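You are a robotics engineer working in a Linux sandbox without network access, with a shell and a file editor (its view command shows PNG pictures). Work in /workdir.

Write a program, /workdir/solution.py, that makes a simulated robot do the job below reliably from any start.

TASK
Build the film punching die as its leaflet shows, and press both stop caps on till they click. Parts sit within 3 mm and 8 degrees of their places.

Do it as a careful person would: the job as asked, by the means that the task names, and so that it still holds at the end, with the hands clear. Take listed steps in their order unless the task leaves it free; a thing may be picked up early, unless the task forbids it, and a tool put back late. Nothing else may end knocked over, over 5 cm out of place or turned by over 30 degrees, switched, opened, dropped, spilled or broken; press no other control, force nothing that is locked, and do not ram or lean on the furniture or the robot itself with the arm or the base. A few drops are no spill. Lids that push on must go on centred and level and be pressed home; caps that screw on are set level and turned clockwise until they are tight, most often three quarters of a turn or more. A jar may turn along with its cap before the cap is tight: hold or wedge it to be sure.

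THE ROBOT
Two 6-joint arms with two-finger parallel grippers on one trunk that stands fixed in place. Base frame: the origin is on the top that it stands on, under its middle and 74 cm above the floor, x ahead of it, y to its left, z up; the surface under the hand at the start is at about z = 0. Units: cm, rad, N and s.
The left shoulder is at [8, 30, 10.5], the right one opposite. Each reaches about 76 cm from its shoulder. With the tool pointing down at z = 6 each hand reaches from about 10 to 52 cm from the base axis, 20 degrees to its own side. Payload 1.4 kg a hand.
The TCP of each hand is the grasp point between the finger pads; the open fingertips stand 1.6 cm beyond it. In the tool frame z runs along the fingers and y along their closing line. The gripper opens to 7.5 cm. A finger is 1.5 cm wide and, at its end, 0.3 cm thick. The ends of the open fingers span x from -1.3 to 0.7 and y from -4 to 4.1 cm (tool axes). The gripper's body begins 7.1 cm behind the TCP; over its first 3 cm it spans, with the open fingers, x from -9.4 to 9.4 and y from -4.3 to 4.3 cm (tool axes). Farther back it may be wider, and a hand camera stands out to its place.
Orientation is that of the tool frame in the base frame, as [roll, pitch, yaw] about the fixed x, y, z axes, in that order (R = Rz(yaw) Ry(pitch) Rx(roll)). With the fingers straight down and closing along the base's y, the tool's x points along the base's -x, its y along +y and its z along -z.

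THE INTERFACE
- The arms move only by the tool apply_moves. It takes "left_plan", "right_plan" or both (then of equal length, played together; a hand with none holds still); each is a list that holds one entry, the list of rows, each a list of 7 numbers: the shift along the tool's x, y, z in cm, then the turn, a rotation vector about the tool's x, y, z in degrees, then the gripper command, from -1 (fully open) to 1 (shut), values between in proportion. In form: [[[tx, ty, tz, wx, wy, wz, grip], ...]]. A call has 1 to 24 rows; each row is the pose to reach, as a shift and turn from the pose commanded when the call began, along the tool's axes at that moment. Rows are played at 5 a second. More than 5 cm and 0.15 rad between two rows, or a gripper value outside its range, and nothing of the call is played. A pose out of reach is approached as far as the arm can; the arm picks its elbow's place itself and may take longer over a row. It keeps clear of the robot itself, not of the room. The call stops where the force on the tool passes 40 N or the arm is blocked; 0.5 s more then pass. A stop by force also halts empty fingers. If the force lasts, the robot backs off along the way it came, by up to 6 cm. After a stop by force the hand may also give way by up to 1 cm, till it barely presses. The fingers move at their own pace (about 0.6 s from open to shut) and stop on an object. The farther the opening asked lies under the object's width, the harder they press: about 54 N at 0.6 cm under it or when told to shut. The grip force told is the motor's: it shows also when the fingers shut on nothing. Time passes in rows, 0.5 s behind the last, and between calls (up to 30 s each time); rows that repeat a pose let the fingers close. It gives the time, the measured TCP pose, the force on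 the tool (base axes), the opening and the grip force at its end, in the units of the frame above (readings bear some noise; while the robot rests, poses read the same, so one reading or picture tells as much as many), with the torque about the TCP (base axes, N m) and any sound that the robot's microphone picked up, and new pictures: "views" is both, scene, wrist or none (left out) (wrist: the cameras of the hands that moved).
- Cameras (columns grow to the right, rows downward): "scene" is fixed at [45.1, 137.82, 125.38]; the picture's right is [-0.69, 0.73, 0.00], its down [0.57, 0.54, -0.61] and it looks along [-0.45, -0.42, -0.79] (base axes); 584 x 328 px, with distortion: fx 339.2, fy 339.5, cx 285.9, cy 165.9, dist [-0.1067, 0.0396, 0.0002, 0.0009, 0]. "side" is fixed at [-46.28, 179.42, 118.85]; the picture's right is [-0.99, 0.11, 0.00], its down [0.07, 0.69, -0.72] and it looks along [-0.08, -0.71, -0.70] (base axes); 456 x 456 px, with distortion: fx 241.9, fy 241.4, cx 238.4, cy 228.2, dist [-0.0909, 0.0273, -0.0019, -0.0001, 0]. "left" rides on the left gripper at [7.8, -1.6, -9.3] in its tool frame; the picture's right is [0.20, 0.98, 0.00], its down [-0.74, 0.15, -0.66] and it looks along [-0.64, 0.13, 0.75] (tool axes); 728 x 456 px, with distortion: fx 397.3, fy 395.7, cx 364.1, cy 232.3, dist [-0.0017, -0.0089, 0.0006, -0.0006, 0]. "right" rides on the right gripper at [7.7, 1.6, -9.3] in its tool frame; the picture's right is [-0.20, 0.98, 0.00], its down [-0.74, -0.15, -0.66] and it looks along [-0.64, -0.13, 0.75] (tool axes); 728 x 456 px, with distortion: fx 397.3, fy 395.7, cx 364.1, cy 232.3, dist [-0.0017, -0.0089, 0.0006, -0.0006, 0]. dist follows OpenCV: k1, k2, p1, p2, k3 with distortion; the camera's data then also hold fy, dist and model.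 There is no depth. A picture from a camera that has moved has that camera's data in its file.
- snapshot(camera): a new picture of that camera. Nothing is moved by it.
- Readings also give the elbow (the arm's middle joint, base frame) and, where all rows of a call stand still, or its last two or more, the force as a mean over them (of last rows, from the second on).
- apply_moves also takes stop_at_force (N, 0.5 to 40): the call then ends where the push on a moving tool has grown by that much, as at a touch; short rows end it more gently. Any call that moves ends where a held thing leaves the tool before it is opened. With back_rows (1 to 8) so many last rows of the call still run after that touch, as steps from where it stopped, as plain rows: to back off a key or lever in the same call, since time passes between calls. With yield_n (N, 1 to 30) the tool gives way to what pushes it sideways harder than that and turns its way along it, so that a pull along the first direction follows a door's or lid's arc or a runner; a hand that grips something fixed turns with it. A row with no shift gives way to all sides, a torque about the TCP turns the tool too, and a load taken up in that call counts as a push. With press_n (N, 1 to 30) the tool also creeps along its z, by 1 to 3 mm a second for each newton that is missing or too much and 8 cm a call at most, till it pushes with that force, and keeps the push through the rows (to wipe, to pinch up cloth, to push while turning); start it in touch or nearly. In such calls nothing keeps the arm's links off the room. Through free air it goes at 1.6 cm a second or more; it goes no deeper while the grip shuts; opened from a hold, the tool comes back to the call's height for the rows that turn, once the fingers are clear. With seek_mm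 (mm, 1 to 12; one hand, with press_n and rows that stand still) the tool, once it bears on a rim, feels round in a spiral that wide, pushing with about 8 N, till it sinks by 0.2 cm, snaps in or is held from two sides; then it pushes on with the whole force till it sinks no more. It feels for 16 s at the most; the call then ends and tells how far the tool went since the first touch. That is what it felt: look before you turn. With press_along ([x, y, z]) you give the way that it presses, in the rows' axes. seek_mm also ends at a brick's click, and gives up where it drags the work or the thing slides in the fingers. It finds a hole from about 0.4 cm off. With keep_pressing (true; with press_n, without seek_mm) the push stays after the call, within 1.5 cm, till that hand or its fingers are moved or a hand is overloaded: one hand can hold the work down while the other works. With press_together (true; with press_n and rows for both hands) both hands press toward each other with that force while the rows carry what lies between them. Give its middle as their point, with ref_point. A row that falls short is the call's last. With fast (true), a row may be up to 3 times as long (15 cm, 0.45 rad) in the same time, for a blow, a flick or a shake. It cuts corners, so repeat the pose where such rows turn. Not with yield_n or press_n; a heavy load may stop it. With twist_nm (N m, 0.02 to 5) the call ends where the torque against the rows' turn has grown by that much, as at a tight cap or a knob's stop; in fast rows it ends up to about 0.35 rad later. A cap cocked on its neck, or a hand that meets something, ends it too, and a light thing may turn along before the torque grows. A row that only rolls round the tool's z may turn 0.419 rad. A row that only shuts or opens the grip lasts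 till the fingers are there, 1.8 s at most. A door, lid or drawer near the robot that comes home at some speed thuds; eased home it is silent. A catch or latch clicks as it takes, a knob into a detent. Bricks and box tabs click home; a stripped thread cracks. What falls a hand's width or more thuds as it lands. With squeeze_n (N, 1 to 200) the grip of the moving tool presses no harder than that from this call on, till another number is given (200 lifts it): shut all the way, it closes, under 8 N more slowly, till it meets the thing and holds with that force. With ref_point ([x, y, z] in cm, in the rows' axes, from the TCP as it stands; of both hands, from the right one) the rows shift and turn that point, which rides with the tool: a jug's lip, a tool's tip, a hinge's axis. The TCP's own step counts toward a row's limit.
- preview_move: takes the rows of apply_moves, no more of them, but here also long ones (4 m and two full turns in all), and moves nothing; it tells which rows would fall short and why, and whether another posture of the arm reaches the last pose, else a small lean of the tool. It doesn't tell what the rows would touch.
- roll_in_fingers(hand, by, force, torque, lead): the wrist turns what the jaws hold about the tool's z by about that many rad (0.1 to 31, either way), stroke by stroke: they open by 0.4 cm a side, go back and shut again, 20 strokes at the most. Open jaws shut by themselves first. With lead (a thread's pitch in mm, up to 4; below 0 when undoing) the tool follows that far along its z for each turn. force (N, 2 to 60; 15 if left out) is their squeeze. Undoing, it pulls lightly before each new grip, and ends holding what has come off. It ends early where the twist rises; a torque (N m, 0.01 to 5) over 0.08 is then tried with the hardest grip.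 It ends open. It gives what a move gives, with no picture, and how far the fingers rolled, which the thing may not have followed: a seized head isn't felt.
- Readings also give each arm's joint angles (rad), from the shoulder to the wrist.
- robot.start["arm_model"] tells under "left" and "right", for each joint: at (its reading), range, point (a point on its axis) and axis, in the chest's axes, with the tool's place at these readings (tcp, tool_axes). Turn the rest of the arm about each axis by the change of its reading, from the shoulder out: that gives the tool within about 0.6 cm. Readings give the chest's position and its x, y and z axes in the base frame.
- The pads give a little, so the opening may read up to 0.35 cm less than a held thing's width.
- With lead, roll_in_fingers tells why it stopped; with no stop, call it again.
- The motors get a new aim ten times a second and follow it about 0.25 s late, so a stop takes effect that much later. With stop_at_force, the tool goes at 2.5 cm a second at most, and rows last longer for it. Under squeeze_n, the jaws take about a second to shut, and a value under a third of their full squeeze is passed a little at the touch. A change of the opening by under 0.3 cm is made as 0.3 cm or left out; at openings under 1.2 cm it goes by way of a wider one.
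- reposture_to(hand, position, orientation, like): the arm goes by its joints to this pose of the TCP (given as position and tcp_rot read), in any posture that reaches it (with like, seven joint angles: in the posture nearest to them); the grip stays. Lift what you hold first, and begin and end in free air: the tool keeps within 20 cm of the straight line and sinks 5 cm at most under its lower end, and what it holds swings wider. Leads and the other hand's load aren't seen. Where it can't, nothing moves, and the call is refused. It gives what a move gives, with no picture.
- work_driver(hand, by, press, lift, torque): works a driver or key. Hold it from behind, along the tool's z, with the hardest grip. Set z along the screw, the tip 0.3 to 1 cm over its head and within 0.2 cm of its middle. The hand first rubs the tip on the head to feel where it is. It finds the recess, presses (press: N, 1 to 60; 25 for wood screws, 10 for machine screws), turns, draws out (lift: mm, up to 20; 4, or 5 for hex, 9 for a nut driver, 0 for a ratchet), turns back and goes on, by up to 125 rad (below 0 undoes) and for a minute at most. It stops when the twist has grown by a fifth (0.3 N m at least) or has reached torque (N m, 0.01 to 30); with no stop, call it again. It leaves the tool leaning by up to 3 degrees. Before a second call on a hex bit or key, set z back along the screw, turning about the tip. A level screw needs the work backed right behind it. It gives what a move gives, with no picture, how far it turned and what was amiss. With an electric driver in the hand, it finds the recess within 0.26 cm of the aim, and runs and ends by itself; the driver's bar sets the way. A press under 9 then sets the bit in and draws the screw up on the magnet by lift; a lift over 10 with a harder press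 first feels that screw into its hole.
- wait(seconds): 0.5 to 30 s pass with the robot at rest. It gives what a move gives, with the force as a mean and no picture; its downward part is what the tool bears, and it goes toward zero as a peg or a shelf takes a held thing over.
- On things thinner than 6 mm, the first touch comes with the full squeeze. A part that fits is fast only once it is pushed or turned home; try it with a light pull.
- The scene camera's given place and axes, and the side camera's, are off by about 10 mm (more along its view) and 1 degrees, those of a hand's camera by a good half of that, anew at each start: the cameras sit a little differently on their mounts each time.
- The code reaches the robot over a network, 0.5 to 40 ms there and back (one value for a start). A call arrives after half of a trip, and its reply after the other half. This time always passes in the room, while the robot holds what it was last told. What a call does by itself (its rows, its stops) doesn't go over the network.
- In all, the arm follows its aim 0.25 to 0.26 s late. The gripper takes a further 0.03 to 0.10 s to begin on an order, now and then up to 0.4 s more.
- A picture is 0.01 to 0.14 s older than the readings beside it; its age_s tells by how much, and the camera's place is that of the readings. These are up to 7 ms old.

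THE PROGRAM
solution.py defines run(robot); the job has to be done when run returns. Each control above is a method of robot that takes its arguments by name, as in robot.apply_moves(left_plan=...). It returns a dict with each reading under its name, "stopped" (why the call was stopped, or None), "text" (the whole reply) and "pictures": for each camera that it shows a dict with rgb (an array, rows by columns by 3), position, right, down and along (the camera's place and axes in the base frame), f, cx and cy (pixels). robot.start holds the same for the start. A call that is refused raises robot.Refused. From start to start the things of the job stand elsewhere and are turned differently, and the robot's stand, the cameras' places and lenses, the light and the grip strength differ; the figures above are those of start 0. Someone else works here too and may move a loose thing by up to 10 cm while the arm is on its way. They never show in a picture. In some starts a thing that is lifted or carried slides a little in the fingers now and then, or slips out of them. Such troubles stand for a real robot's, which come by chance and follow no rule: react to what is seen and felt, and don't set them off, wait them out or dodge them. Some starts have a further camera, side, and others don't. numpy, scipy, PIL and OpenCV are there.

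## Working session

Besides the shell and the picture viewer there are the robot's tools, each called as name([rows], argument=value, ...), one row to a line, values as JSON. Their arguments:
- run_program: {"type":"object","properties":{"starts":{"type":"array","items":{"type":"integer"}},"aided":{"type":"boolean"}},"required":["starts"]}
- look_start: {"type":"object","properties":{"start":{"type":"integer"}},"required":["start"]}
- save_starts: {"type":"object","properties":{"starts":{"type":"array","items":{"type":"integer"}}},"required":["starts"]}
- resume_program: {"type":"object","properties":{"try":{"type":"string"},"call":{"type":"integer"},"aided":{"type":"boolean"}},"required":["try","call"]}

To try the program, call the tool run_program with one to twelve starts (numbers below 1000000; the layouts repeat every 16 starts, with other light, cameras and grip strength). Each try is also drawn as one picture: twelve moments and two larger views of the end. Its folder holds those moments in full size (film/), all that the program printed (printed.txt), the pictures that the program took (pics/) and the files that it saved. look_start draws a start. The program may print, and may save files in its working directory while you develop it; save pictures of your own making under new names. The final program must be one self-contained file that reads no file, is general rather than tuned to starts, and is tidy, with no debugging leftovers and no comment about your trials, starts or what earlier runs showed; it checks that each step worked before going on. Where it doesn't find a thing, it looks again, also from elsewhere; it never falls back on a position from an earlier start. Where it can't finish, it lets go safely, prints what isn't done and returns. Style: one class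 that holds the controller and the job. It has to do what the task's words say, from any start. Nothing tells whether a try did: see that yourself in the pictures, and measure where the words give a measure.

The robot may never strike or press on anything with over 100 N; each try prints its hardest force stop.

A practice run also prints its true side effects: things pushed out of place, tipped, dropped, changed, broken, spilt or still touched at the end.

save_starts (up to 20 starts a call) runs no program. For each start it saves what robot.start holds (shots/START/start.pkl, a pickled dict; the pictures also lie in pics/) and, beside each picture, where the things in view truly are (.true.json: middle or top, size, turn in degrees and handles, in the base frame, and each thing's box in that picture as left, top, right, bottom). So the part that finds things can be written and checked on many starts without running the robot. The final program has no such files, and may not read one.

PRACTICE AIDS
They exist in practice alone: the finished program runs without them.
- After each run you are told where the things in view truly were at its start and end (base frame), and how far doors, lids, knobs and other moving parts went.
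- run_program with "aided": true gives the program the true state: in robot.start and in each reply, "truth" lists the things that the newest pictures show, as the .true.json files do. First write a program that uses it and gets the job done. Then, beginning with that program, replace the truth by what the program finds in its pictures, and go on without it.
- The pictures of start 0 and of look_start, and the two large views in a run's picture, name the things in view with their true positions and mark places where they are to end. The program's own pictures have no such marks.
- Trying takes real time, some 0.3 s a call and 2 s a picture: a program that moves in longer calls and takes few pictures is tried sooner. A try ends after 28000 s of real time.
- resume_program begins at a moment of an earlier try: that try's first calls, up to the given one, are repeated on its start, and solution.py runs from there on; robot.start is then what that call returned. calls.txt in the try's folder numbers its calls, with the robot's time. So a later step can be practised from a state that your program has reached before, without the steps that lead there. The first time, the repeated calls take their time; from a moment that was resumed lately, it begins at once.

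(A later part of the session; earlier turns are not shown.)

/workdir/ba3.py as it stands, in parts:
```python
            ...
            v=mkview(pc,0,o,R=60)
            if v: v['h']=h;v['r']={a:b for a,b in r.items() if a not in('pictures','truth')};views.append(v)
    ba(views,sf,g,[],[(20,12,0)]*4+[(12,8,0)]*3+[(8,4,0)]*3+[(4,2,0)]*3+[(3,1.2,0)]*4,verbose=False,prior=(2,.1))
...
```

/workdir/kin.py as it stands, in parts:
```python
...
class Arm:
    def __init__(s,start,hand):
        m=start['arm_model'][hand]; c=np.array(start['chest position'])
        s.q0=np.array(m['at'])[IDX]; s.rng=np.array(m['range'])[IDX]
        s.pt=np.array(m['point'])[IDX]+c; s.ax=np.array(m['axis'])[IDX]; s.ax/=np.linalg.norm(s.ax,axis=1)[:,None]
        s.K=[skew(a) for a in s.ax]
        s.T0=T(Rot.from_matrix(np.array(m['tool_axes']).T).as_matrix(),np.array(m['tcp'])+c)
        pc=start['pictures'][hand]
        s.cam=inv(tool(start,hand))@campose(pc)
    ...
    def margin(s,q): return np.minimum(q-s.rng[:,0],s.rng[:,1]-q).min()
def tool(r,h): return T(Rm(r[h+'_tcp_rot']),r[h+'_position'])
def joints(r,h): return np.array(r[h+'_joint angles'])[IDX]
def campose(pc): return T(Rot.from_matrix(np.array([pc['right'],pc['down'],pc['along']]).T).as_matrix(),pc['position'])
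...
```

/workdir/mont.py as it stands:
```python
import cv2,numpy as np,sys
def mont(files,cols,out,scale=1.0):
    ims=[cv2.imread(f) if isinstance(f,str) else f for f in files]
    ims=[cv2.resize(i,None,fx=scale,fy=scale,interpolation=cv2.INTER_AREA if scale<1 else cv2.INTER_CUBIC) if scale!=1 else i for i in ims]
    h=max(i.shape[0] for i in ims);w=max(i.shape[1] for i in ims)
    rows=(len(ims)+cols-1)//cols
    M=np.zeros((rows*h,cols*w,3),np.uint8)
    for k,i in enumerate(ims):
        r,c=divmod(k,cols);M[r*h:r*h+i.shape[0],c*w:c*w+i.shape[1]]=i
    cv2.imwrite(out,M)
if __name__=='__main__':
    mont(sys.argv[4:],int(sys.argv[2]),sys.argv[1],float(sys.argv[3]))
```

View /workdir/v/a.png

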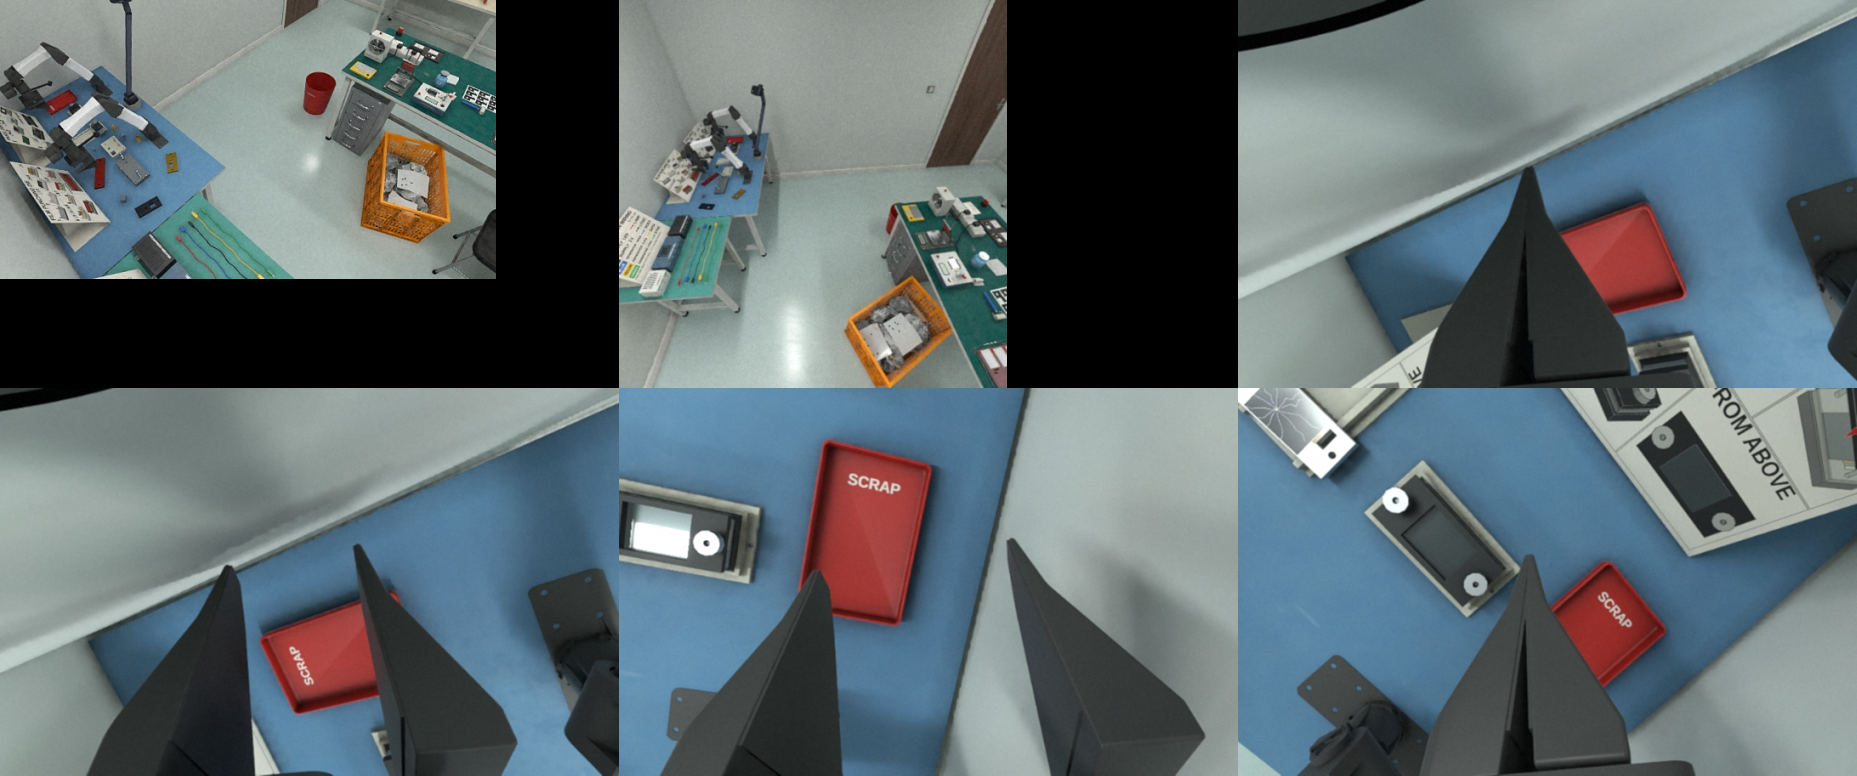

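```bash
cd /workdir
mkdir -p src; cat > src/a_head.py <<'E'
"""Builds the film punching die: dowels, die plate, guide plate, punches, springs, top plate, caps.

All measuring is done with the hand cameras, by fitting the edges of part models to the pictures.
The same fits calibrate the arms, whose readings are some degrees off. Units: cm, rad, N.
"""
from types import SimpleNamespace as Bag

import cv2
import numpy as np
from scipy.optimize import least_squares
from scipy.spatial import ConvexHull
from scipy.spatial.transform import Rotation

HANDS = ("left", "right")
UP = np.array([0.0, 0.0, 1.0])
DEG = np.pi / 180


# ---------------------------------------------------------------- frames

def frame(turn=(0, 0, 0), place=(0, 0, 0)):
    """A 4 x 4 pose from a rotation vector or matrix and a position."""
    pose = np.eye(4)
    turn = np.asarray(turn, float)
    pose[:3, :3] = turn if turn.ndim == 2 else cv2.Rodrigues(turn)[0]
    pose[:3, 3] = place
    return pose


def flat(x, y, yaw=0.0, z=0.0):
    return frame((0, 0, yaw), (x, y, z))


def shift(x=0.0, y=0.0, z=0.0):
    return frame(place=(x, y, z))


def inv(pose):
    out = np.zeros_like(pose)
    out[..., :3, :3] = np.swapaxes(pose[..., :3, :3], -1, -2)
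    out[..., :3, 3:] = -out[..., :3, :3] @ pose[..., :3, 3:]
    out[..., 3, 3] = 1
    return out


def carry(pose, points):
    return np.asarray(points) @ pose[:3, :3].T + pose[:3, 3]


def twist(pose):
    """Position and rotation vector of one pose or of many."""
    return np.concatenate([pose[..., :3, 3], Rotation.from_matrix(pose[..., :3, :3]).as_rotvec()], -1)


def untwist(x):
    return frame(x[3:], x[:3])


def yaw_of(pose):
    return np.arctan2(pose[1, 0], pose[0, 0])


def norm(v):
    return np.linalg.norm(v, axis=-1)


def unit(v):
    return v / (norm(v)[..., None] + 1e-12)
E
cat > src/b_shapes.py <<'E'


# ---------------------------------------------------------------- shapes
# A shape has sharp edges (sample points and directions), rods (upright cylinders, whose outline
# depends on the eye) and convex solids (half-spaces) that hide things and stand in the way.

def new_shape():
    return Bag(points=np.zeros((0, 3)), ways=np.zeros((0, 3)), rods=[], solids=[], corners=np.zeros((0, 3)))


def add_line(shape, a, b, gap=0.3):
    a, b = np.array(a, float), np.array(b, float)
    count = max(3, int(norm(b - a) / gap))
    along = np.arange(1, count + 1)[:, None] / (count + 1)
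    shape.points = np.vstack([shape.points, a + along * (b - a)])
    shape.ways = np.vstack([shape.ways, np.tile(unit(b - a), (count, 1))])


def oblong(x, y, length, width):
    return np.array([(x + a * length / 2, y + b * width / 2) for a, b in ((-1, -1), (1, -1), (1, 1), (-1, 1))])


def circle(x, y, radius, count=16):
    angle = np.arange(count) * 2 * np.pi / count
    return np.c_[x + radius * np.cos(angle), y + radius * np.sin(angle)]


def add_outline(shape, outline, z, gap=0.25):
    for a, b in zip(outline, np.roll(outline, -1, 0)):
        add_line(shape, (*a, z), (*b, z), gap)


def add_ring(shape, x, y, radius, z, count=16):
    ring = circle(0, 0, 1, count)
    shape.points = np.vstack([shape.points, np.c_[ring * radius + (x, y), np.full(count, z)]])
    shape.ways = np.vstack([shape.ways, np.c_[-ring[:, 1], ring[:, 0], np.zeros(count)]])


def add_solid(shape, corners):
    shape.solids.append(np.unique(ConvexHull(corners).equations.round(6), axis=0))
    shape.corners = np.vstack([shape.corners, corners])


def add_prism(shape, outline, low, high):
    add_solid(shape, np.array([(x, y, z) for x, y in outline for z in (low, high)]))


def add_block(shape, length, width, low, high, gap, foot=True, posts=False):
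    outline = oblong(0, 0, length, width)
    add_prism(shape, outline, low, high)
    add_outline(shape, outline, high, gap)
    if foot:
        add_outline(shape, outline, low, gap * (1 if posts else 2))
    if posts:
        for x, y in outline:
            add_line(shape, (x, y, low), (x, y, high), gap)


def add_rod(shape, x, y, radius, low, high, gap=0.2):
    shape.rods.append((x, y, radius, np.linspace(low, high, max(3, int((high - low) / gap)) + 2)[1:-1]))
    add_prism(shape, circle(x, y, radius), low, high)


BASE_TOP, PILLAR_TOP, PILLAR_Y, DOWEL_Y = 2.2, 8.5, 7.8, 5.0
RACK_TOP, RACK_DOWELS = 1.6, ((-2.6, 2.4), (-2.6, -2.4))
WINDOW_AT, SQUARE_AT, PILOT_AT = (1.95, -0.7), (-1.3, -0.2), (-3.3, 0.9)
PUNCH_TALL, SHANK = 3.3, 1.7


def base_shape():
    shape = new_shape()
    add_block(shape, 8.4, 19.2, 0.6, BASE_TOP, 0.45, foot=False)
    add_prism(shape, oblong(0, 0, 9.0, 19.8), 0, 0.6)
    for side in (-1, 1):
        add_rod(shape, 0, side * PILLAR_Y, 0.6, BASE_TOP, PILLAR_TOP - 0.15, 0.45)
        add_ring(shape, 0, side * PILLAR_Y, 0.45, PILLAR_TOP)
        add_ring(shape, 0, side * DOWEL_Y, 0.42, BASE_TOP, 20)
        for x in (-3.2, 3.2):
            add_ring(shape, x, side * 8.4, 0.35, BASE_TOP + 0.03, 12)
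    return shape


def rack_shape():
    shape = new_shape()
    add_block(shape, 8.8, 13.2, 0, RACK_TOP, 0.45)
    add_outline(shape, oblong(2.4, 4.2, 2.27, 2.66), RACK_TOP)
    add_outline(shape, oblong(2.4, -0.4, 1.16, 1.16), RACK_TOP)
    add_ring(shape, 2.4, -4.4, 0.375, RACK_TOP, 12)
    for y in (-5.6, 5.6):
        add_ring(shape, -3.4, y, 0.35, RACK_TOP + 0.03, 12)
    return shape


def plate_shape(thick):
    shape = new_shape()
    add_block(shape, 12.0, 5.6, 0, thick, 0.4)
    for x in (-DOWEL_Y, DOWEL_Y):
        add_ring(shape, x, 0, 0.43, thick)
    add_outline(shape, oblong(*WINDOW_AT, 2.56, 2.18), thick)
    add_outline(shape, oblong(*SQUARE_AT, 1.06, 1.06), thick, 0.2)
    add_ring(shape, *PILOT_AT, 0.32, thick, 12)
    return shape


def top_plate_shape():
    shape = new_shape()
    add_block(shape, 18.4, 4.8, 0, 1.2, 0.45)
    for x in (-PILLAR_Y, PILLAR_Y):
        add_ring(shape, x, 0, 0.64, 1.2, 24)
    return shape


def dowel_shape():
    shape = new_shape()
    add_rod(shape, 0, 0, 0.4, 0.12, 3.88)
    add_ring(shape, 0, 0, 0.28, 4.0)
    add_ring(shape, 0, 0, 0.4, 0.12)
    return shape


def block_punch_shape(length, width):
    shape = new_shape()
    add_block(shape, length, width, SHANK, PUNCH_TALL, 0.18, posts=True)
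    add_block(shape, length - 0.5, width - 0.5, 0, SHANK, 0.18, posts=True)
    return shape


def pilot_shape():
    shape = new_shape()
    add_rod(shape, 0, 0, 0.65, SHANK, PUNCH_TALL - 0.12)
    add_rod(shape, 0, 0, 0.3, 0, SHANK)
    add_ring(shape, 0, 0, 0.53, PUNCH_TALL, 24)
    add_ring(shape, 0, 0, 0.65, SHANK)
    add_ring(shape, 0, 0, 0.3, 0)
    return shape


def spring_shape():
    shape = new_shape()
    add_rod(shape, 0, 0, 1.02, 0.15, 3.6)
    add_ring(shape, 0, 0, 1.05, 3.6, 24)
    add_ring(shape, 0, 0, 1.02, 0.15, 24)
    return shape


def cap_shape():
    shape = new_shape()
    add_rod(shape, 0, 0, 1.0, 0, 1.5)
    add_ring(shape, 0, 0, 0.75, 1.8, 20)
    add_ring(shape, 0, 0, 1.0, 1.5, 24)
    add_ring(shape, 0, 0, 1.0, 0, 24)
    return shape


TIP = 1.6
# Cuts through a finger: height over its tip, front x, back x, thickness.
FINGER = np.array([(0.0, 0.7, -0.55, 0.2), (2.7, 0.7, -3.1, 0.7), (7.0, 0.7, -7.2, 2.6)])


def finger_corners(side, opening, cuts, margin):
    return np.array([(x, side * (opening / 2 + y), TIP - h + margin * (h == 0)) for h, front, back, thick in cuts
                     for x in (front + margin, back - margin) for y in (-margin, thick + margin)])


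def hand_shape(opening, margin=0.12):
    """The gripper as something that hides things from its own camera, in the tool frame."""
    shape = new_shape()
    for side in (-1, 1):
        for cuts in (FINGER[:2], FINGER[1:]):
            add_solid(shape, finger_corners(side, opening, cuts, margin))
    add_prism(shape, oblong(-4.2, 0, 10.4, 16), -10, -5.1)
    return shape


def finger_outline(opening):
    """The edges of the fingers that stand out against the background."""
    shape = new_shape()
    for side in (-1, 1):
        outer = [(front, side * (opening / 2 + thick), TIP - h) for h, front, _, thick in FINGER]
        add_line(shape, outer[0], outer[1], 0.15)
        add_line(shape, outer[1], outer[2], 0.25)
        add_line(shape, (FINGER[0, 1], side * opening / 2, TIP), outer[0])
    return shape


def edge_samples(shape, eye):
    points, ways = [shape.points], [shape.ways]
    for x, y, radius, heights in shape.rods:
        toward = eye[:2] - (x, y)
        spread = np.arccos(min(1.0, radius / norm(toward)))
        for angle in np.arctan2(toward[1], toward[0]) + np.array([-spread, spread]):
            points.append(np.c_[np.tile((x + radius * np.cos(angle), y + radius * np.sin(angle)), (len(heights), 1)), heights])
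            ways.append(np.tile(UP, (len(heights), 1)))
    return np.vstack(points), np.vstack(ways)


def hidden(shape, pose, eye, points):
    """Which of the points a shape hides from the eye."""
    back = inv(pose)
    eye, rays = carry(back, eye), (points - eye) @ pose[:3, :3]
    out = np.zeros(len(points), bool)
    for planes in shape.solids:
        slope = rays @ planes[:, :3].T
        cross = -(planes[:, :3] @ eye + planes[:, 3] + 0.02) / np.where(np.abs(slope) < 1e-9, 1e-9, slope)
        enter = np.where(slope <= -1e-9, cross, 0).max(1)
        leave = np.where(slope > -1e-9, cross, 1).min(1)
        out |= np.maximum(enter, 0) < np.minimum(leave, 1)
    return out


def gap_to(shape, pose, points):
    """How far the points lie outside a shape (a little too little near its corners)."""
    local = carry(inv(pose), points)
    return np.min([(local @ planes[:, :3].T + planes[:, 3]).max(-1) for planes in shape.solids], 0)
E
cat > src/c_vision.py <<'E'


# ---------------------------------------------------------------- fitting edges

def project(view, camera, points):
    """Pixels of points, and whether they are in the picture."""
    local = (points - camera[:3, 3]) @ camera[:3, :3]
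    x, y = np.moveaxis(local[..., :2] / np.maximum(local[..., 2:], 1e-3), -1, 0)
    k1, k2, p1, p2, k3 = view.dist
    r2 = np.minimum(x * x + y * y, 2.0)
    radial = 1 + r2 * (k1 + r2 * (k2 + r2 * k3))
    bent = np.stack([x * radial + 2 * p1 * x * y + p2 * (r2 + 2 * x * x), y * radial + p1 * (r2 + 2 * y * y) + 2 * p2 * x * y], -1)
    pixels = bent * view.focal + view.middle
    inside = (local[..., 2] > 1) & (r2 < 2.0) & (pixels > 4).all(-1) & (pixels < np.array(view.rgb.shape[1::-1]) - 5).all(-1)
    return pixels, inside


def sample(image, pixels, how=cv2.INTER_LINEAR):
    return cv2.remap(image, pixels.astype(np.float32), None, how, borderMode=cv2.BORDER_REPLICATE)


def in_sight(view, camera, points, blockers):
    seen = project(view, camera, points)[1]
    for shape, pose in blockers:
        if seen.any():
            seen[seen] = ~hidden(shape, pose, camera[:3, 3], points[seen])
    return seen


def edge_profiles(view, camera, movers, blockers, origin, reach):
    """For each edge sample in sight: how a twist about origin shifts it across its edge, and the
    places and strengths of the picture's edges along that line (half-pixel steps)."""
    points, ways = [], []
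    for shape, pose in movers:
        local = edge_samples(shape, carry(inv(pose), camera[:3, 3]))
        points.append(carry(pose, local[0]))
        ways.append(local[1] @ pose[:3, :3].T)
    points, ways = np.vstack(points), np.vstack(ways)
    seen = in_sight(view, camera, points, blockers + movers)
    points, ways = points[seen], ways[seen]
    steps = np.arange(-2 * reach - 4, 2 * reach + 5) * 0.5
    if not len(points):
        return np.zeros((0, 6)), np.zeros((0, len(steps) - 6)), np.zeros((0, len(steps) - 6))
    pixels = project(view, camera, points)[0]
    slopes = np.stack([(project(view, camera, points + 0.01 * axis)[0] - pixels) / 0.01 for axis in np.eye(3)], -1)
    along = unit((slopes @ ways[:, :, None])[..., 0])
    across = np.c_[-along[:, 1], along[:, 0]]
    pull = (across[:, None] @ slopes)[:, 0]
    jacobian = np.c_[pull @ origin[:3, :3], np.cross(points - origin[:3, 3], pull) @ origin[:3, :3]]
    image = view.rgb.astype(np.float32)
    colour = sum(sample(image, (pixels + k * along)[:, None] + steps[:, None] * across[:, None], cv2.INTER_CUBIC) for k in (-1, 0, 1)) / 3
    slope = norm(colour[:, 4:] - colour[:, :-4] + colour[:, 3:-1] - colour[:, 1:-3]) / 3
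    before, here, after = slope[:, :-2], slope[:, 1:-1], slope[:, 2:]
    contrast = here / (0.02 * norm(colour[:, 3:-3]) + 2.5)
    strength = np.where((here >= before) & (here > after), np.clip(np.log(contrast + 1e-3) / 2 + 0.25, 0, 1), 0)
    place = steps[3:-3] + 0.25 * np.clip((before - after) / np.minimum(before - 2 * here + after, -1e-6), -1, 1)
    return jacobian, place, strength


def fit(sights, movers, origin, spread, seed=0):
    """Moves shapes together till their edges lie on those of the pictures.

    sights are (view, camera pose, blockers), movers and blockers (shape, pose), and spread is how far
    the movers may be off (six standard deviations about origin). Gives the move, the twist x that it
    is, its information matrix, the count of edge samples and the share of them that found an edge.
    """
    random = np.random.default_rng(seed)
    prior = np.diag(1 / np.square(spread))
    x = np.zeros(6)

    def measure(reach):
        move = origin @ untwist(x) @ inv(origin)
        moved = [(shape, move @ pose) for shape, pose in movers]
        rows = [edge_profiles(view, camera, moved, blockers, move @ origin, reach) for view, camera, blockers in sights]
        return [np.vstack(part) for part in zip(*rows)]

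    jacobian = measure(1)[0]
    if len(jacobian) < 12:
        return Bag(move=np.eye(4), x=x, info=np.zeros((6, 6)), count=0, share=0.0)
    scale = min(np.sqrt(np.mean(np.square(jacobian * spread).sum(1))), 25.0)
    while scale > 0.9:
        reach = int(3 * scale) + 3
        jacobian, _, strength = measure(reach)
        if len(jacobian) < 12:
            break
        blur = max(0.7, 0.25 * scale)
        bell = np.exp(-0.5 * np.square(np.arange(-int(6 * blur), int(6 * blur) + 1) / (2 * blur)))
        padded = np.pad(strength, ((0, 0), (len(bell) // 2,) * 2))
        merit = np.max([weight * padded[:, k:k + strength.shape[1]] for k, weight in enumerate(bell)], 0)
        merit[:, [0, -1]] = 0
        cover = np.linalg.inv(prior + jacobian.T @ jacobian / (len(jacobian) * (2 * scale) ** 2))
        tries = random.standard_normal((1200, 6)) * random.uniform(0.3, 1.3, (1200, 1)) @ np.linalg.cholesky(cover).T
        tries[0] = 0
        bins = np.clip(np.rint(2 * tries @ jacobian.T).astype(int) + merit.shape[1] // 2, 0, merit.shape[1] - 1)
        score = merit[np.arange(len(merit)), bins].mean(1) - 0.004 * np.square((x + tries) / spread).sum(1)
        x = x + tries[score.argmax()]
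        scale *= 0.4
    for width in (1.2, 0.8):
        jacobian, place, strength = measure(4)
        step = np.zeros(6)
        for _ in range(5):
            miss = place - (jacobian @ step)[:, None]
            pick = np.arange(len(place)), (strength * np.exp(-0.5 * np.square(miss / (1.5 * width)))).argmax(1)
            miss, found = miss[pick], strength[pick]
            weight = found / np.square(1 + np.square(miss / width)) / 0.5 ** 2
            info = jacobian.T @ (jacobian * weight[:, None])
            step = step + np.linalg.solve(info + prior, jacobian.T @ (weight * miss) - prior @ (x + step))
        x = x + step
    share = np.mean(np.minimum(2 * found, 1) * np.exp(-0.5 * np.square(miss / 0.7))) if len(miss) else 0.0
    return Bag(move=origin @ untwist(x) @ inv(origin), x=x, info=info, count=len(miss), share=share)
E
cat > src/d_arm.py <<'E'


# ---------------------------------------------------------------- arm model

JOINTS = [0, 1, 3, 4, 5, 6]


def new_arm(start, hand):
    model, chest = start["arm_model"][hand], np.array(start["chest position"])
    axes = unit(np.array(model["axis"])[JOINTS])
    low, high = np.array(model["range"])[JOINTS].T
    tool = frame(Rotation.from_matrix(np.array(model["tool_axes"]).T).as_matrix(), np.array(model["tcp"]) + chest)
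    return Bag(zero=np.array(model["at"])[JOINTS], low=low, high=high, axes=axes, points=np.array(model["point"])[JOINTS] + chest,
               crosses=np.cross(np.eye(3), axes[:, None]), tool=tool)


def forward(arm, joints):
    """Tool pose, joint axes and points on them, for one set of joint angles or for many."""
    joints = np.asarray(joints, float)
    turn = np.broadcast_to(np.eye(3), joints.shape[:-1] + (3, 3))
    place, axes, points = np.zeros(joints.shape[:-1] + (3,)), [], []
    for k in range(6):
        axes.append(turn @ arm.axes[k])
        points.append(turn @ arm.points[k] + place)
        angle = (joints[..., k] - arm.zero[k])[..., None, None]
        turn = turn @ (np.eye(3) + np.sin(angle) * arm.crosses[k] + (1 - np.cos(angle)) * arm.crosses[k] @ arm.crosses[k])
        place = points[-1] - turn @ arm.points[k]
    pose = np.zeros(joints.shape[:-1] + (4, 4))
    pose[..., :3, :3], pose[..., :3, 3], pose[..., 3, 3] = turn, place, 1
    return pose @ arm.tool, np.stack(axes, -2), np.stack(points, -2)


def inverse(arm, goal, joints=None, low=None, high=None):
    """Joint angles for one tool pose or for many, and how far each stays off (cm)."""
    low, high = (arm.low, arm.high) if low is None else (low, high)
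    if joints is None:
        heading = np.arctan2(goal[..., 1, 3] - arm.points[0, 1], goal[..., 0, 3] - arm.points[0, 0])
        roll = (heading - np.arctan2(goal[..., 1, 1], goal[..., 0, 1]) + np.pi / 2 + np.pi) % (2 * np.pi) - np.pi
        joints = np.zeros(heading.shape + (6,)) + (0, 0.5, 1.6, 1.0, 1.57, 0)
        joints[..., 0], joints[..., 5] = heading * arm.axes[0, 2], np.clip(-roll * np.sign(arm.axes[5, 2]), -2, 2)
    joints = np.zeros(goal.shape[:-2] + (6,)) + joints
    for _ in range(25):
        pose, axes, points = forward(arm, joints)
        turn = Rotation.from_matrix(goal[..., :3, :3] @ np.swapaxes(pose[..., :3, :3], -1, -2)).as_rotvec()
        miss = np.concatenate([goal[..., :3, 3] - pose[..., :3, 3], 20 * turn], -1)
        if norm(miss).max() < 1e-3:
            break
        slopes = np.concatenate([np.cross(axes, pose[..., None, :3, 3] - points), 20 * axes], -1)
        step = np.linalg.solve(slopes @ np.swapaxes(slopes, -1, -2) + np.eye(6), slopes @ miss[..., None])[..., 0]
        joints = np.clip(joints + step / np.maximum(1, np.abs(step).max(-1, keepdims=True) / 0.4), low, high)
    return joints, norm(miss)


def gravity(arm, joints):
    """About the torques (N m) that the arm's own weight puts on its joints."""
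    pose, axes, points = forward(arm, joints)
    middles = (points[..., 1:5, :] + points[..., 2:, :]) / 2
    centres = np.concatenate([middles, (pose @ (-3.0, 0, -10, 1))[..., None, :3]], -2)
    weights = np.triu(np.ones((6, 6)))[:, 1:] * (14.7, 9.8, 4.4, 3.9, 7.8)
    levers = weights @ centres - weights.sum(1)[:, None] * points
    return (np.cross(levers, -UP) * axes).sum(-1) / 100
E
cat > build.py <<'E'
import glob,sys
src=''.join(open(f).read() for f in sorted(glob.glob('/workdir/src/*.py')))
open('/workdir/lib.py','w').write(src)
E
cat > dv.py <<'E'
"""offline helpers"""
import sys,os,pickle,glob,time
sys.path.insert(0,'/workdir'); exec(open('/workdir/build.py').read())
from lib import *
import lib
from mont import mont
np.set_printoptions(precision=2,suppress=True,linewidth=200)
def load(p): return pickle.load(open(p,'rb'))
OFF=[0,-30,-10,-30,-40,0,-20,-40,-40,-40,-10,-30,-10,-30,-40,-30]
TR=load('/workdir/truth.pkl')
def tool(r,h): return frame(Rotation.from_euler('xyz',r[h+'_tcp_rot']).as_matrix(),r[h+'_position'])
def mkview(r,h):
    pc=r['pictures'][h]
    given=frame(Rotation.from_matrix(np.array([pc['right'],pc['down'],pc['along']]).T).as_matrix(),pc['position'])
    return Bag(rgb=pc['rgb'],dist=pc['dist'],focal=np.array([pc['f'],pc['fy']]),middle=np.array([pc['cx'],pc['cy']]),hand=h,given=given,tool=tool(r,h),
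      joints=np.array(r[h+'_joint angles'])[JOINTS],opening=r[h+'_gripper_width'],tag=r.get('tag'))
def views(D,tag=None): return [mkview(r,h) for r in D['log'] if tag is None or r.get('tag')==tag for h in r.get('pictures',{}) if h in HANDS]
def draw(view,cam,movers,blockers=[],scale=2,gamma=.8,im=None,col=(0,255,0)):
    if im is None:
        im=cv2.resize(np.ascontiguousarray(view.rgb[...,::-1]),None,fx=scale,fy=scale,interpolation=cv2.INTER_CUBIC)
        im=(255*(im/255.)**gamma).astype('u1')
    for sh,M in movers:
        P=carry(M,edge_samples(sh,carry(inv(M),cam[:3,3]))[0]);P=P[in_sight(view,cam,P,list(movers)+list(blockers))]
        for p in project(view,cam,P)[0]: cv2.circle(im,tuple(np.round(((p+.5)*scale-.5)*16).astype(int)),12,col,-1,cv2.LINE_AA,4)
    return im
E
cat > /tmp/a.py <<'E'
from dv import *
ims=[]
for k in (1,2,3):
  D=load(f'runs/011_start{k}/log.pkl')
  for h in HANDS:
    V=[v for v in views(D,'survey') if v.hand==h]
    mount=inv(V[0].tool)@V[0].given
    A=new_arm(D['start'],h);q,e=inverse(A,V[0].tool);print(q-V[0].joints,e,gravity(A,q))
    for v in V[:2]:
        v.rgb=np.median([u.rgb for u in V if abs(u.opening-v.opening)<.3],0).astype('u1')
        t=time.time();f=fit([(v,mount,[])],[(finger_outline(v.opening),np.eye(4))],mount,np.r_[[.5]*3,[.01]*3])
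        print(k,h,v.opening,f.x,f.share,f.count,time.time()-t)
        if k<3:ims.append(draw(v,inv(f.move)@mount,[(finger_outline(v.opening),np.eye(4))],scale=1)[120:])
mont(ims,2,'v/a.png',1.1)
E
PYTHONPATH=/workdir python3 /tmp/a.py
```

```text
Traceback (most recent call last):
  File "/tmp/a.py", line 1, in <module>
    from dv import *
  File "/workdir/dv.py", line 4, in <module>
    from lib import *
  File "/workdir/lib.py", line 8, in <module>
    import cv2
ModuleNotFoundError: No module named 'cv2'
```

View /workdir/v/a.png

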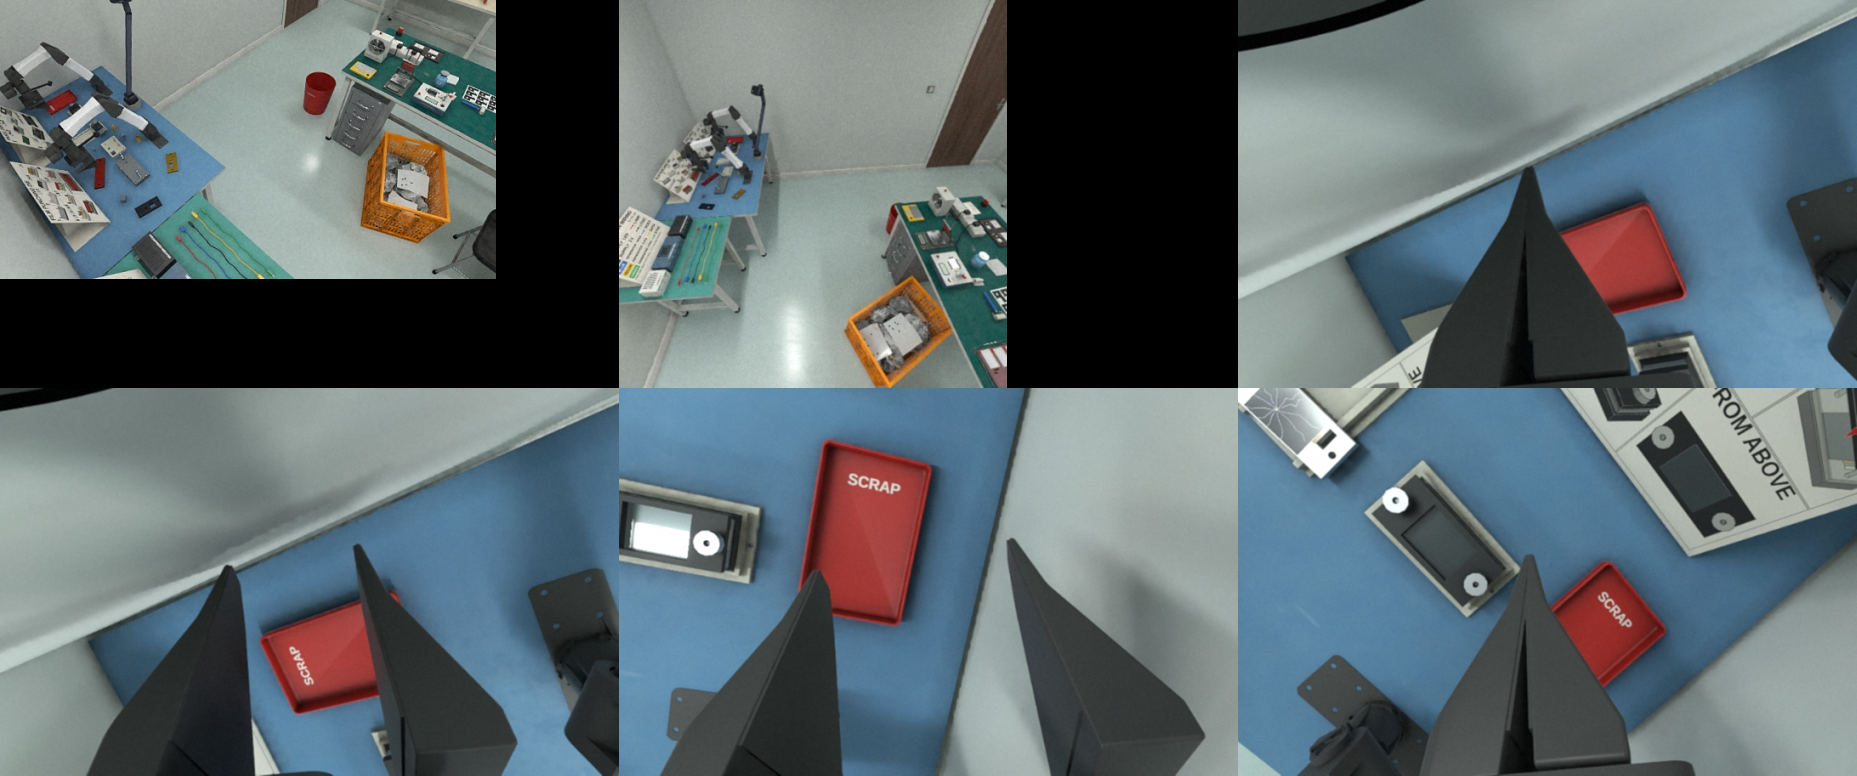

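```bash
cd /workdir; python3 - <<'E'
import re
p='src/c_vision.py';s=open(p).read()
s=s.replace("def fit(sights, movers, origin, spread, seed=0):","def fit(sights, origin, spread, seed=0):")
s=s.replace("sights are (view, camera pose, blockers), movers and blockers (shape, pose), and spread is how far","sights are (view, camera pose, movers, blockers), the last two lists of (shape, pose); spread is how far")
s=s.replace("""        moved = [(shape, move @ pose) for shape, pose in movers]
        rows = [edge_profiles(view, camera, moved, blockers, move @ origin, reach) for view, camera, blockers in sights]
""","""        rows = [edge_profiles(view, camera, [(shape, move @ pose) for shape, pose in movers], blockers, move @ origin, reach)
                for view, camera, movers, blockers in sights]
""")
open(p,'w').write(s)
E
cat > t.py <<'E'
from dv import *
ims=[]
for k in (1,2,3):
  D=load(f'runs/011_start{k}/log.pkl')
  for h in HANDS:
    V=[v for v in views(D,'survey') if v.hand==h]
    mount=inv(V[0].tool)@V[0].given
    A=new_arm(D['start'],h);q,e=inverse(A,V[0].tool);print(q-V[0].joints,e,gravity(A,q))
    for v in V[:2]:
        v.rgb=np.median([u.rgb for u in V if abs(u.opening-v.opening)<.3],0).astype('u1')
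    t=time.time();f=fit([(v,mount,[(finger_outline(v.opening),np.eye(4))],[]) for v in V[:2]],mount,np.r_[[.5]*3,[.01]*3])
    print(k,h,v.opening,f.x,f.share,f.count,time.time()-t)
    if k<3:
      for v in V[:2]: ims.append(draw(v,inv(f.move)@mount,[(finger_outline(v.opening),np.eye(4))],scale=1)[120:])
mont(ims,2,'v/a.png',1.1)
E
python3 t.py
```

```text
[ 0.  0. -0. -0. -0.  0.] 0.0005142735809886221 [ 0.    2.81  5.43  0.76  0.31 -0.03]
1 left 0.0 [ 0.21 -0.24 -0.4   0.    0.   -0.01] 0.7167397959627151 156 0.04285025596618652
[ 0. -0.  0. -0. -0. -0.] 0.0005003071566566375 [ 0.    2.81  5.42  0.76 -0.31  0.03]
1 right 0.0 [ 0.35  0.3   0.96 -0.01  0.    0.  ] 0.6953486484011387 156 0.04426312446594238
[ 0.  0.  0. -0.  0. -0.] 0.00045767990010140797 [ 0.    2.87  5.42  0.75  0.31 -0.02]
2 left 0.0 [-0.29  0.27 -0.14 -0.    0.01 -0.01] 0.6759933312087129 156 0.03954434394836426
[ 0.  0.  0. -0.  0. -0.] 0.0004910988327748345 [ 0.    2.83  5.42  0.75 -0.31  0.03]
2 right 0.0 [-0.04  1.43  0.01 -0.   -0.01 -0.  ] 0.7158408997436858 153 0.032367706298828125
[-0.  0. -0.  0. -0. -0.] 0.0005109235332877417 [ 0.    2.81  5.42  0.75  0.31 -0.03]
3 left 0.0 [-0.08  0.58 -1.26 -0.01 -0.    0.  ] 0.6571427546997404 152 0.03008103370666504
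[ 0. -0.  0. -0.  0.  0.] 0.000529815197258099 [ 0.    2.77  5.42  0.76 -0.31  0.02]
3 right 0.0 [ 0.58 -0.16 -1.15  0.    0.    0.  ] 0.6360641441981976 150 0.031255245208740234
```

View /workdir/v/a.png

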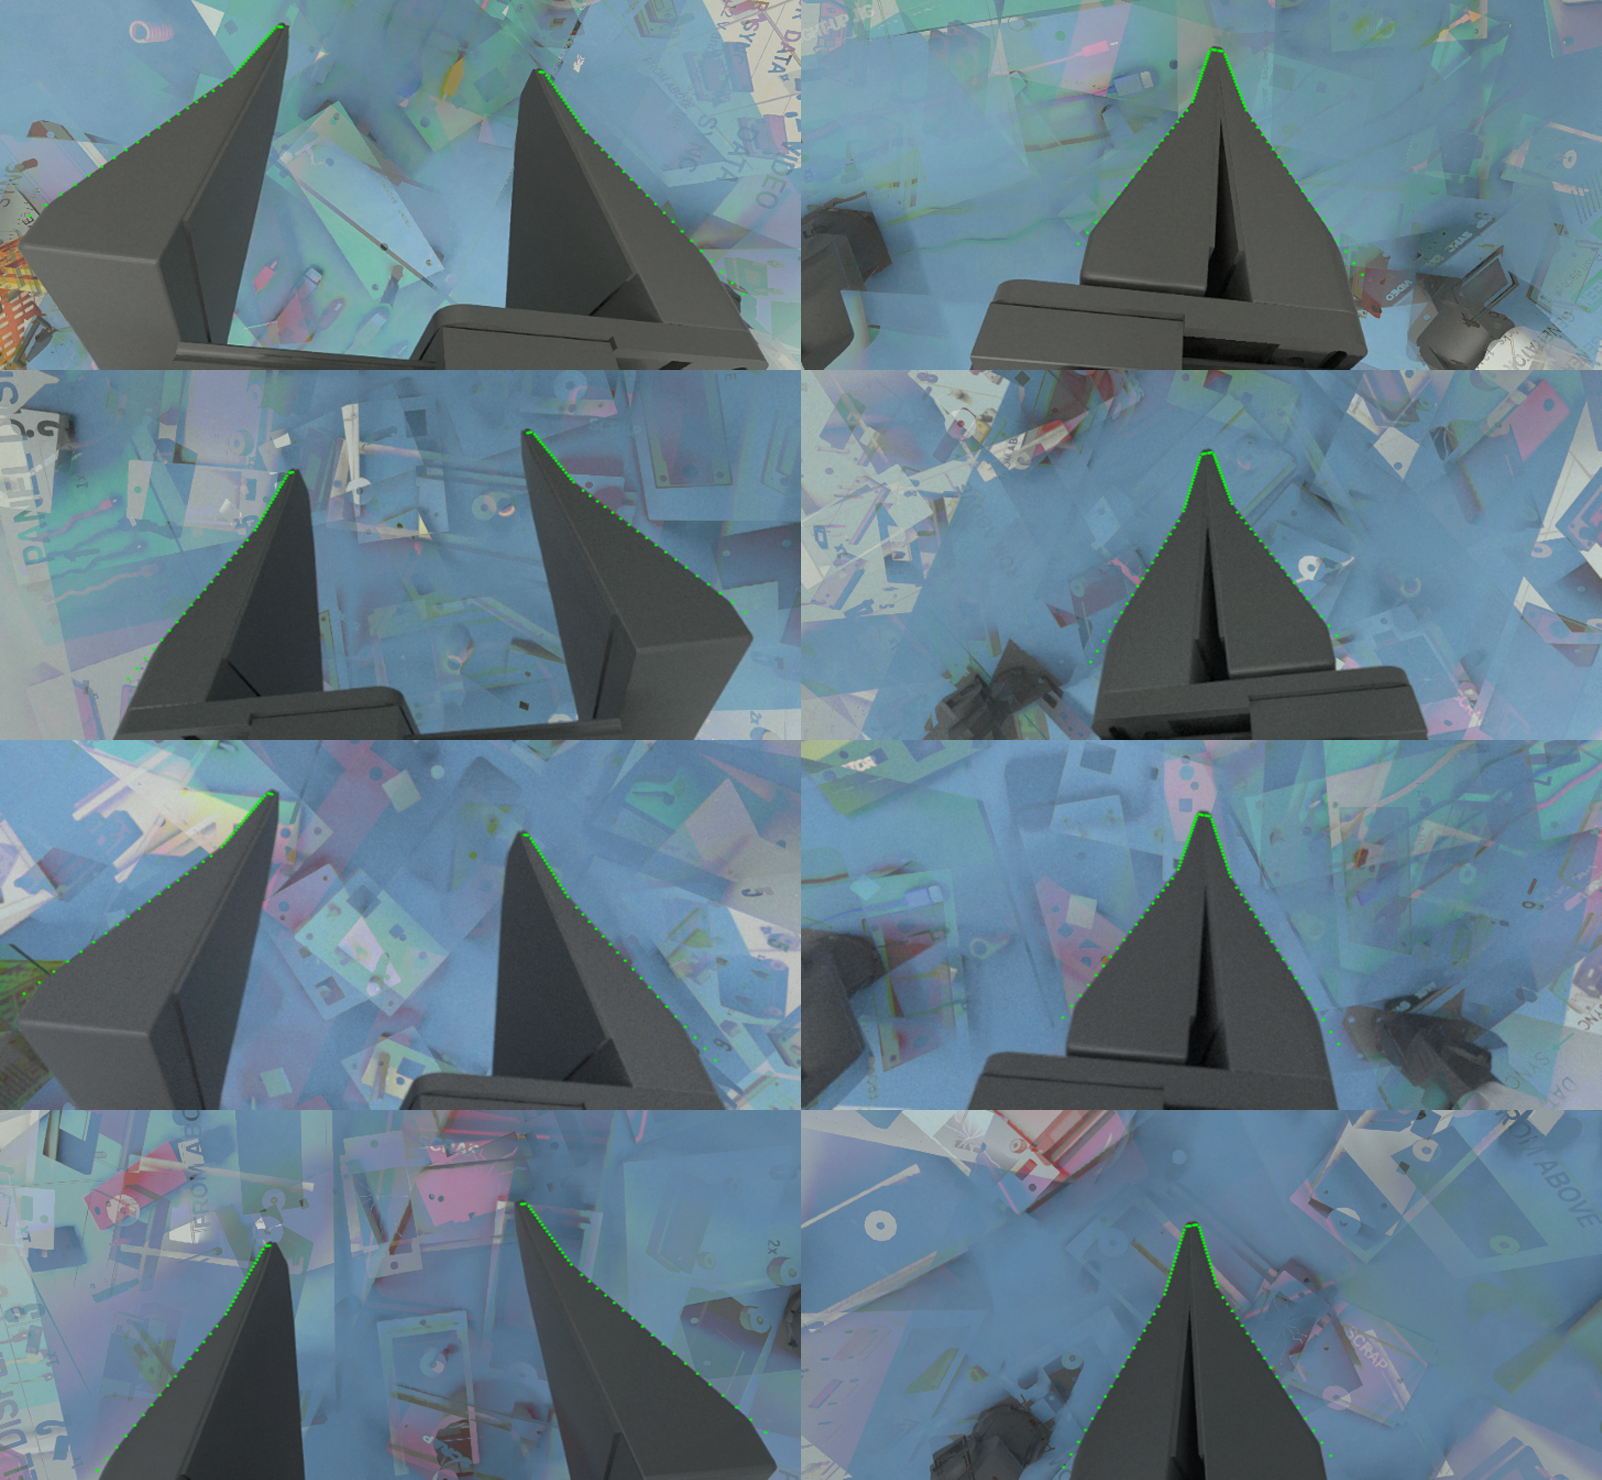

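```bash
cd /workdir; cat >> dv.py <<'E'
def allpts(cam,movers):
    P=[];W=[]
    for sh,M in movers:
        p,w=edge_samples(sh,carry(inv(M),cam[:3,3]));P.append(carry(M,p));W.append(w@M[:3,:3].T)
    return np.vstack(P),np.vstack(W)
def tune(sets,g,free,widths=(3,2,2,1.2,1.2,.8,.8,.8),gprior=.3):
    """sets: Bag(sights=fn(g)->[(view,cam,movers,blockers)], origin, spread, x)"""
    g0=dict(g)
    for width in widths:
        n=len(free);H=np.eye(n)/gprior**2;b=np.array([g0[k]-g[k] for k in free])/gprior**2;keep=[];res=[]
        for S in sets:
            move=S.origin@untwist(S.x)@inv(S.origin);Js=[];Gs=[];ms=[];ws=[]
            base=S.sights(g);pert=[]
            for k in free:
                for d in(1e-3,-1e-3):
                    p=S.sights({**g,k:g[k]+d})
                    if all(sum(len(s.points)+sum(len(r[3]) for r in s.rods) for s,_ in a[2])==sum(len(s.points)+sum(len(r[3]) for r in s.rods) for s,_ in c[2]) for a,c in zip(p,base)): break
                else: p=base
                pert.append((p,d))
            for i,(v,cam,mv,bl) in enumerate(base):
                mv=[(s,move@M) for s,M in mv];J,place,st=edge_profiles(v,cam,mv,bl,move@S.origin,int(3*width)+2)
                if not len(J): continue
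                P,W=allpts(cam,mv);seen=in_sight(v,cam,P,bl+mv);uv=project(v,cam,P[seen])[0];t=unit(project(v,cam,P[seen]+.01*W[seen])[0]-uv);nn=np.c_[-t[:,1],t[:,0]]
                Gs.append(np.array([((project(v,cam,allpts(cam,[(s,move@M) for s,M in p[i][2]])[0][seen])[0]-uv)*nn).sum(1)/d for p,d in pert]).reshape(n,len(uv)).T)
                pick=np.arange(len(place)),(st*np.exp(-.5*(place/(1.5*width))**2)).argmax(1)
                Js.append(J);ms.append(place[pick]);ws.append(st[pick]/(1+(place[pick]/width)**2)**2/.25)
            if not Js: continue
            J=np.vstack(Js);G=np.vstack(Gs);m=np.concatenate(ms);w=np.concatenate(ws);Pr=np.diag(1/np.square(S.spread))
            A=np.linalg.inv(J.T@(J*w[:,None])+Pr);B=J.T@(G*w[:,None]);c=J.T@(w*m)-Pr@S.x
            H+=G.T@(G*w[:,None])-B.T@A@B;b+=G.T@(w*m)-B.T@A@c;keep.append((S,A,B,c));res.append(np.abs(m));S.share=np.mean(np.exp(-.5*(m/.7)**2)*(w>0))
        d=np.linalg.solve(H,b) if n else np.zeros(0)
        for k,x in zip(free,d): g[k]=float(g[k]+x)
        for S,A,B,c in keep: S.x=S.x+A@(c-B@d)
    print('median miss',np.median(np.concatenate(res)),{k:(round(g[k],3),round(float(s),3)) for k,s in zip(free,np.sqrt(np.diag(np.linalg.inv(H))))})
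    return g
E
cat > t.py <<'E'
from dv import *
def fo(g,w):
    s=new_shape()
    for side in(-1,1):
        Y=lambda t:side*((w*g['gain']+g['gap'])/2+t)
        o=[(.7,Y(g['t0']),TIP),(.7+g['f1'],Y(g['t1']),TIP-g['h1']),(.7+g['f2'],Y(g['t2']),TIP-6)]
        add_line(s,o[0],o[1],.15);add_line(s,o[1],o[2],.25)
        add_line(s,(.7,Y(0),TIP+g['tp']),(.7,Y(.2),TIP+g['tp']))
        if w>5:
            add_line(s,(g['b0'],Y(0),TIP-.3),(g['b1'],Y(g['yb']),TIP-4),.3)
            add_line(s,(.6,Y(g['yi']),TIP),(-.5,Y(g['yi']),TIP),.2)
    return s
g=dict(t0=.2,t1=.7,h1=2.7,t2=2.16,f1=0,f2=0,tp=0.05,b0=-.85,b1=-4.35,yb=0,yi=0,gain=1,gap=0)
sets=[]
for k in range(8):
  D=load(f'runs/011_start{k}/log.pkl')
  for h in HANDS:
    V=[v for v in views(D,'survey') if v.hand==h]
    mount=inv(V[2].tool)@V[2].given
    U=[Bag(**{**vars(V[0]),'opening':w,'rgb':np.mean([u.rgb for u in V if abs(u.opening-w)<.3],0).astype('f4')}) for w in(0,7.5)]
    S=Bag(sights=lambda g,U=U,m=mount:[(v,m,[(fo(g,v.opening),np.eye(4))],[]) for v in U],origin=mount,spread=np.r_[[.6]*3,[.01]*3],U=U)
    S.x=fit(S.sights(g),S.origin,S.spread).x;sets.append(S)
g=tune(sets,g,['t0','t1','h1','t2','tp','b0','b1','yb','yi','f1','f2'],widths=(3,3,2,2,2,1.2,1.2,.8,.8,.8))
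X=np.array([twist(inv(S.origin@untwist(S.x)@inv(S.origin))) for S in sets]);print(X*np.r_[1,1,1,57,57,57]);print(X.mean(0),X.std(0),[round(float(S.share),2) for S in sets])
print(np.array([S.x for S in sets]).mean(0)*np.r_[1,1,1,57,57,57],np.array([S.x for S in sets]).std(0)*np.r_[1,1,1,57,57,57])
ims=[]
for S in sets[2:4]:
    for v in S.U: v.rgb=v.rgb.astype('u1');ims.append(draw(v,S.origin@inv(untwist(S.x)),[(fo(g,v.opening),np.eye(4))],scale=3)[420:1000,550:1650])
mont(ims,2,'v/a.png',.8)
E
python3 t.py
```

```text
median miss 0.08981802314519882 {'t0': (0.174, 0.002), 't1': (0.638, 0.002), 'h1': (2.674, 0.013), 't2': (2.012, 0.006), 'tp': (0.018, 0.012), 'b0': (-1.134, 0.013), 'b1': (-3.839, 0.026), 'yb': (0.017, 0.005), 'yi': (-0.099, 0.004), 'f1': (0.028, 0.008), 'f2': (0.063, 0.015)}
[[ 0.31  0.7   0.18  0.25  0.61 -0.15]
 [ 0.3   0.59  0.4  -0.61 -0.65 -1.19]
 [-0.6  -0.24 -0.1   0.19 -0.36  0.41]
 [ 0.98 -0.19 -0.69 -0.15  0.48 -0.19]
 [ 0.3   0.05  0.12 -0.07  0.25  0.68]
 [ 1.1   0.33  0.77 -0.54  0.15  0.05]
 [-0.39  0.01  1.19  0.32  0.46 -0.11]
 [-0.84 -0.87  0.86 -0.41  0.32 -0.81]
 [-0.41 -0.21  1.22  0.07  0.3   0.2 ]
 [-0.59 -0.18 -0.32  0.06 -0.62 -0.02]
 [ 1.19 -0.35 -1.08  0.43 -0.21  0.64]
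 [ 0.02  0.73  0.22 -0.12  0.44 -0.06]
 [-0.14 -0.    0.31 -0.14 -0.12  0.94]
 [ 0.34  0.29  0.79 -0.59 -0.16 -0.62]
 [ 0.22  0.29  0.93 -0.36  0.72 -0.02]
 [ 0.04  0.01  0.81 -0.3  -0.09 -0.46]]
[ 0.12  0.06  0.35 -0.    0.   -0.  ] [0.59 0.41 0.64 0.01 0.01 0.01] [0.94, 0.91, 0.93, 0.94, 0.94, 0.92, 0.93, 0.94, 0.92, 0.94, 0.93, 0.86, 0.94, 0.93, 0.94, 0.93]
[-0.01  0.29 -0.19 -0.14 -0.14 -0.06] [0.38 0.45 0.74 0.39 0.54 0.32]
```

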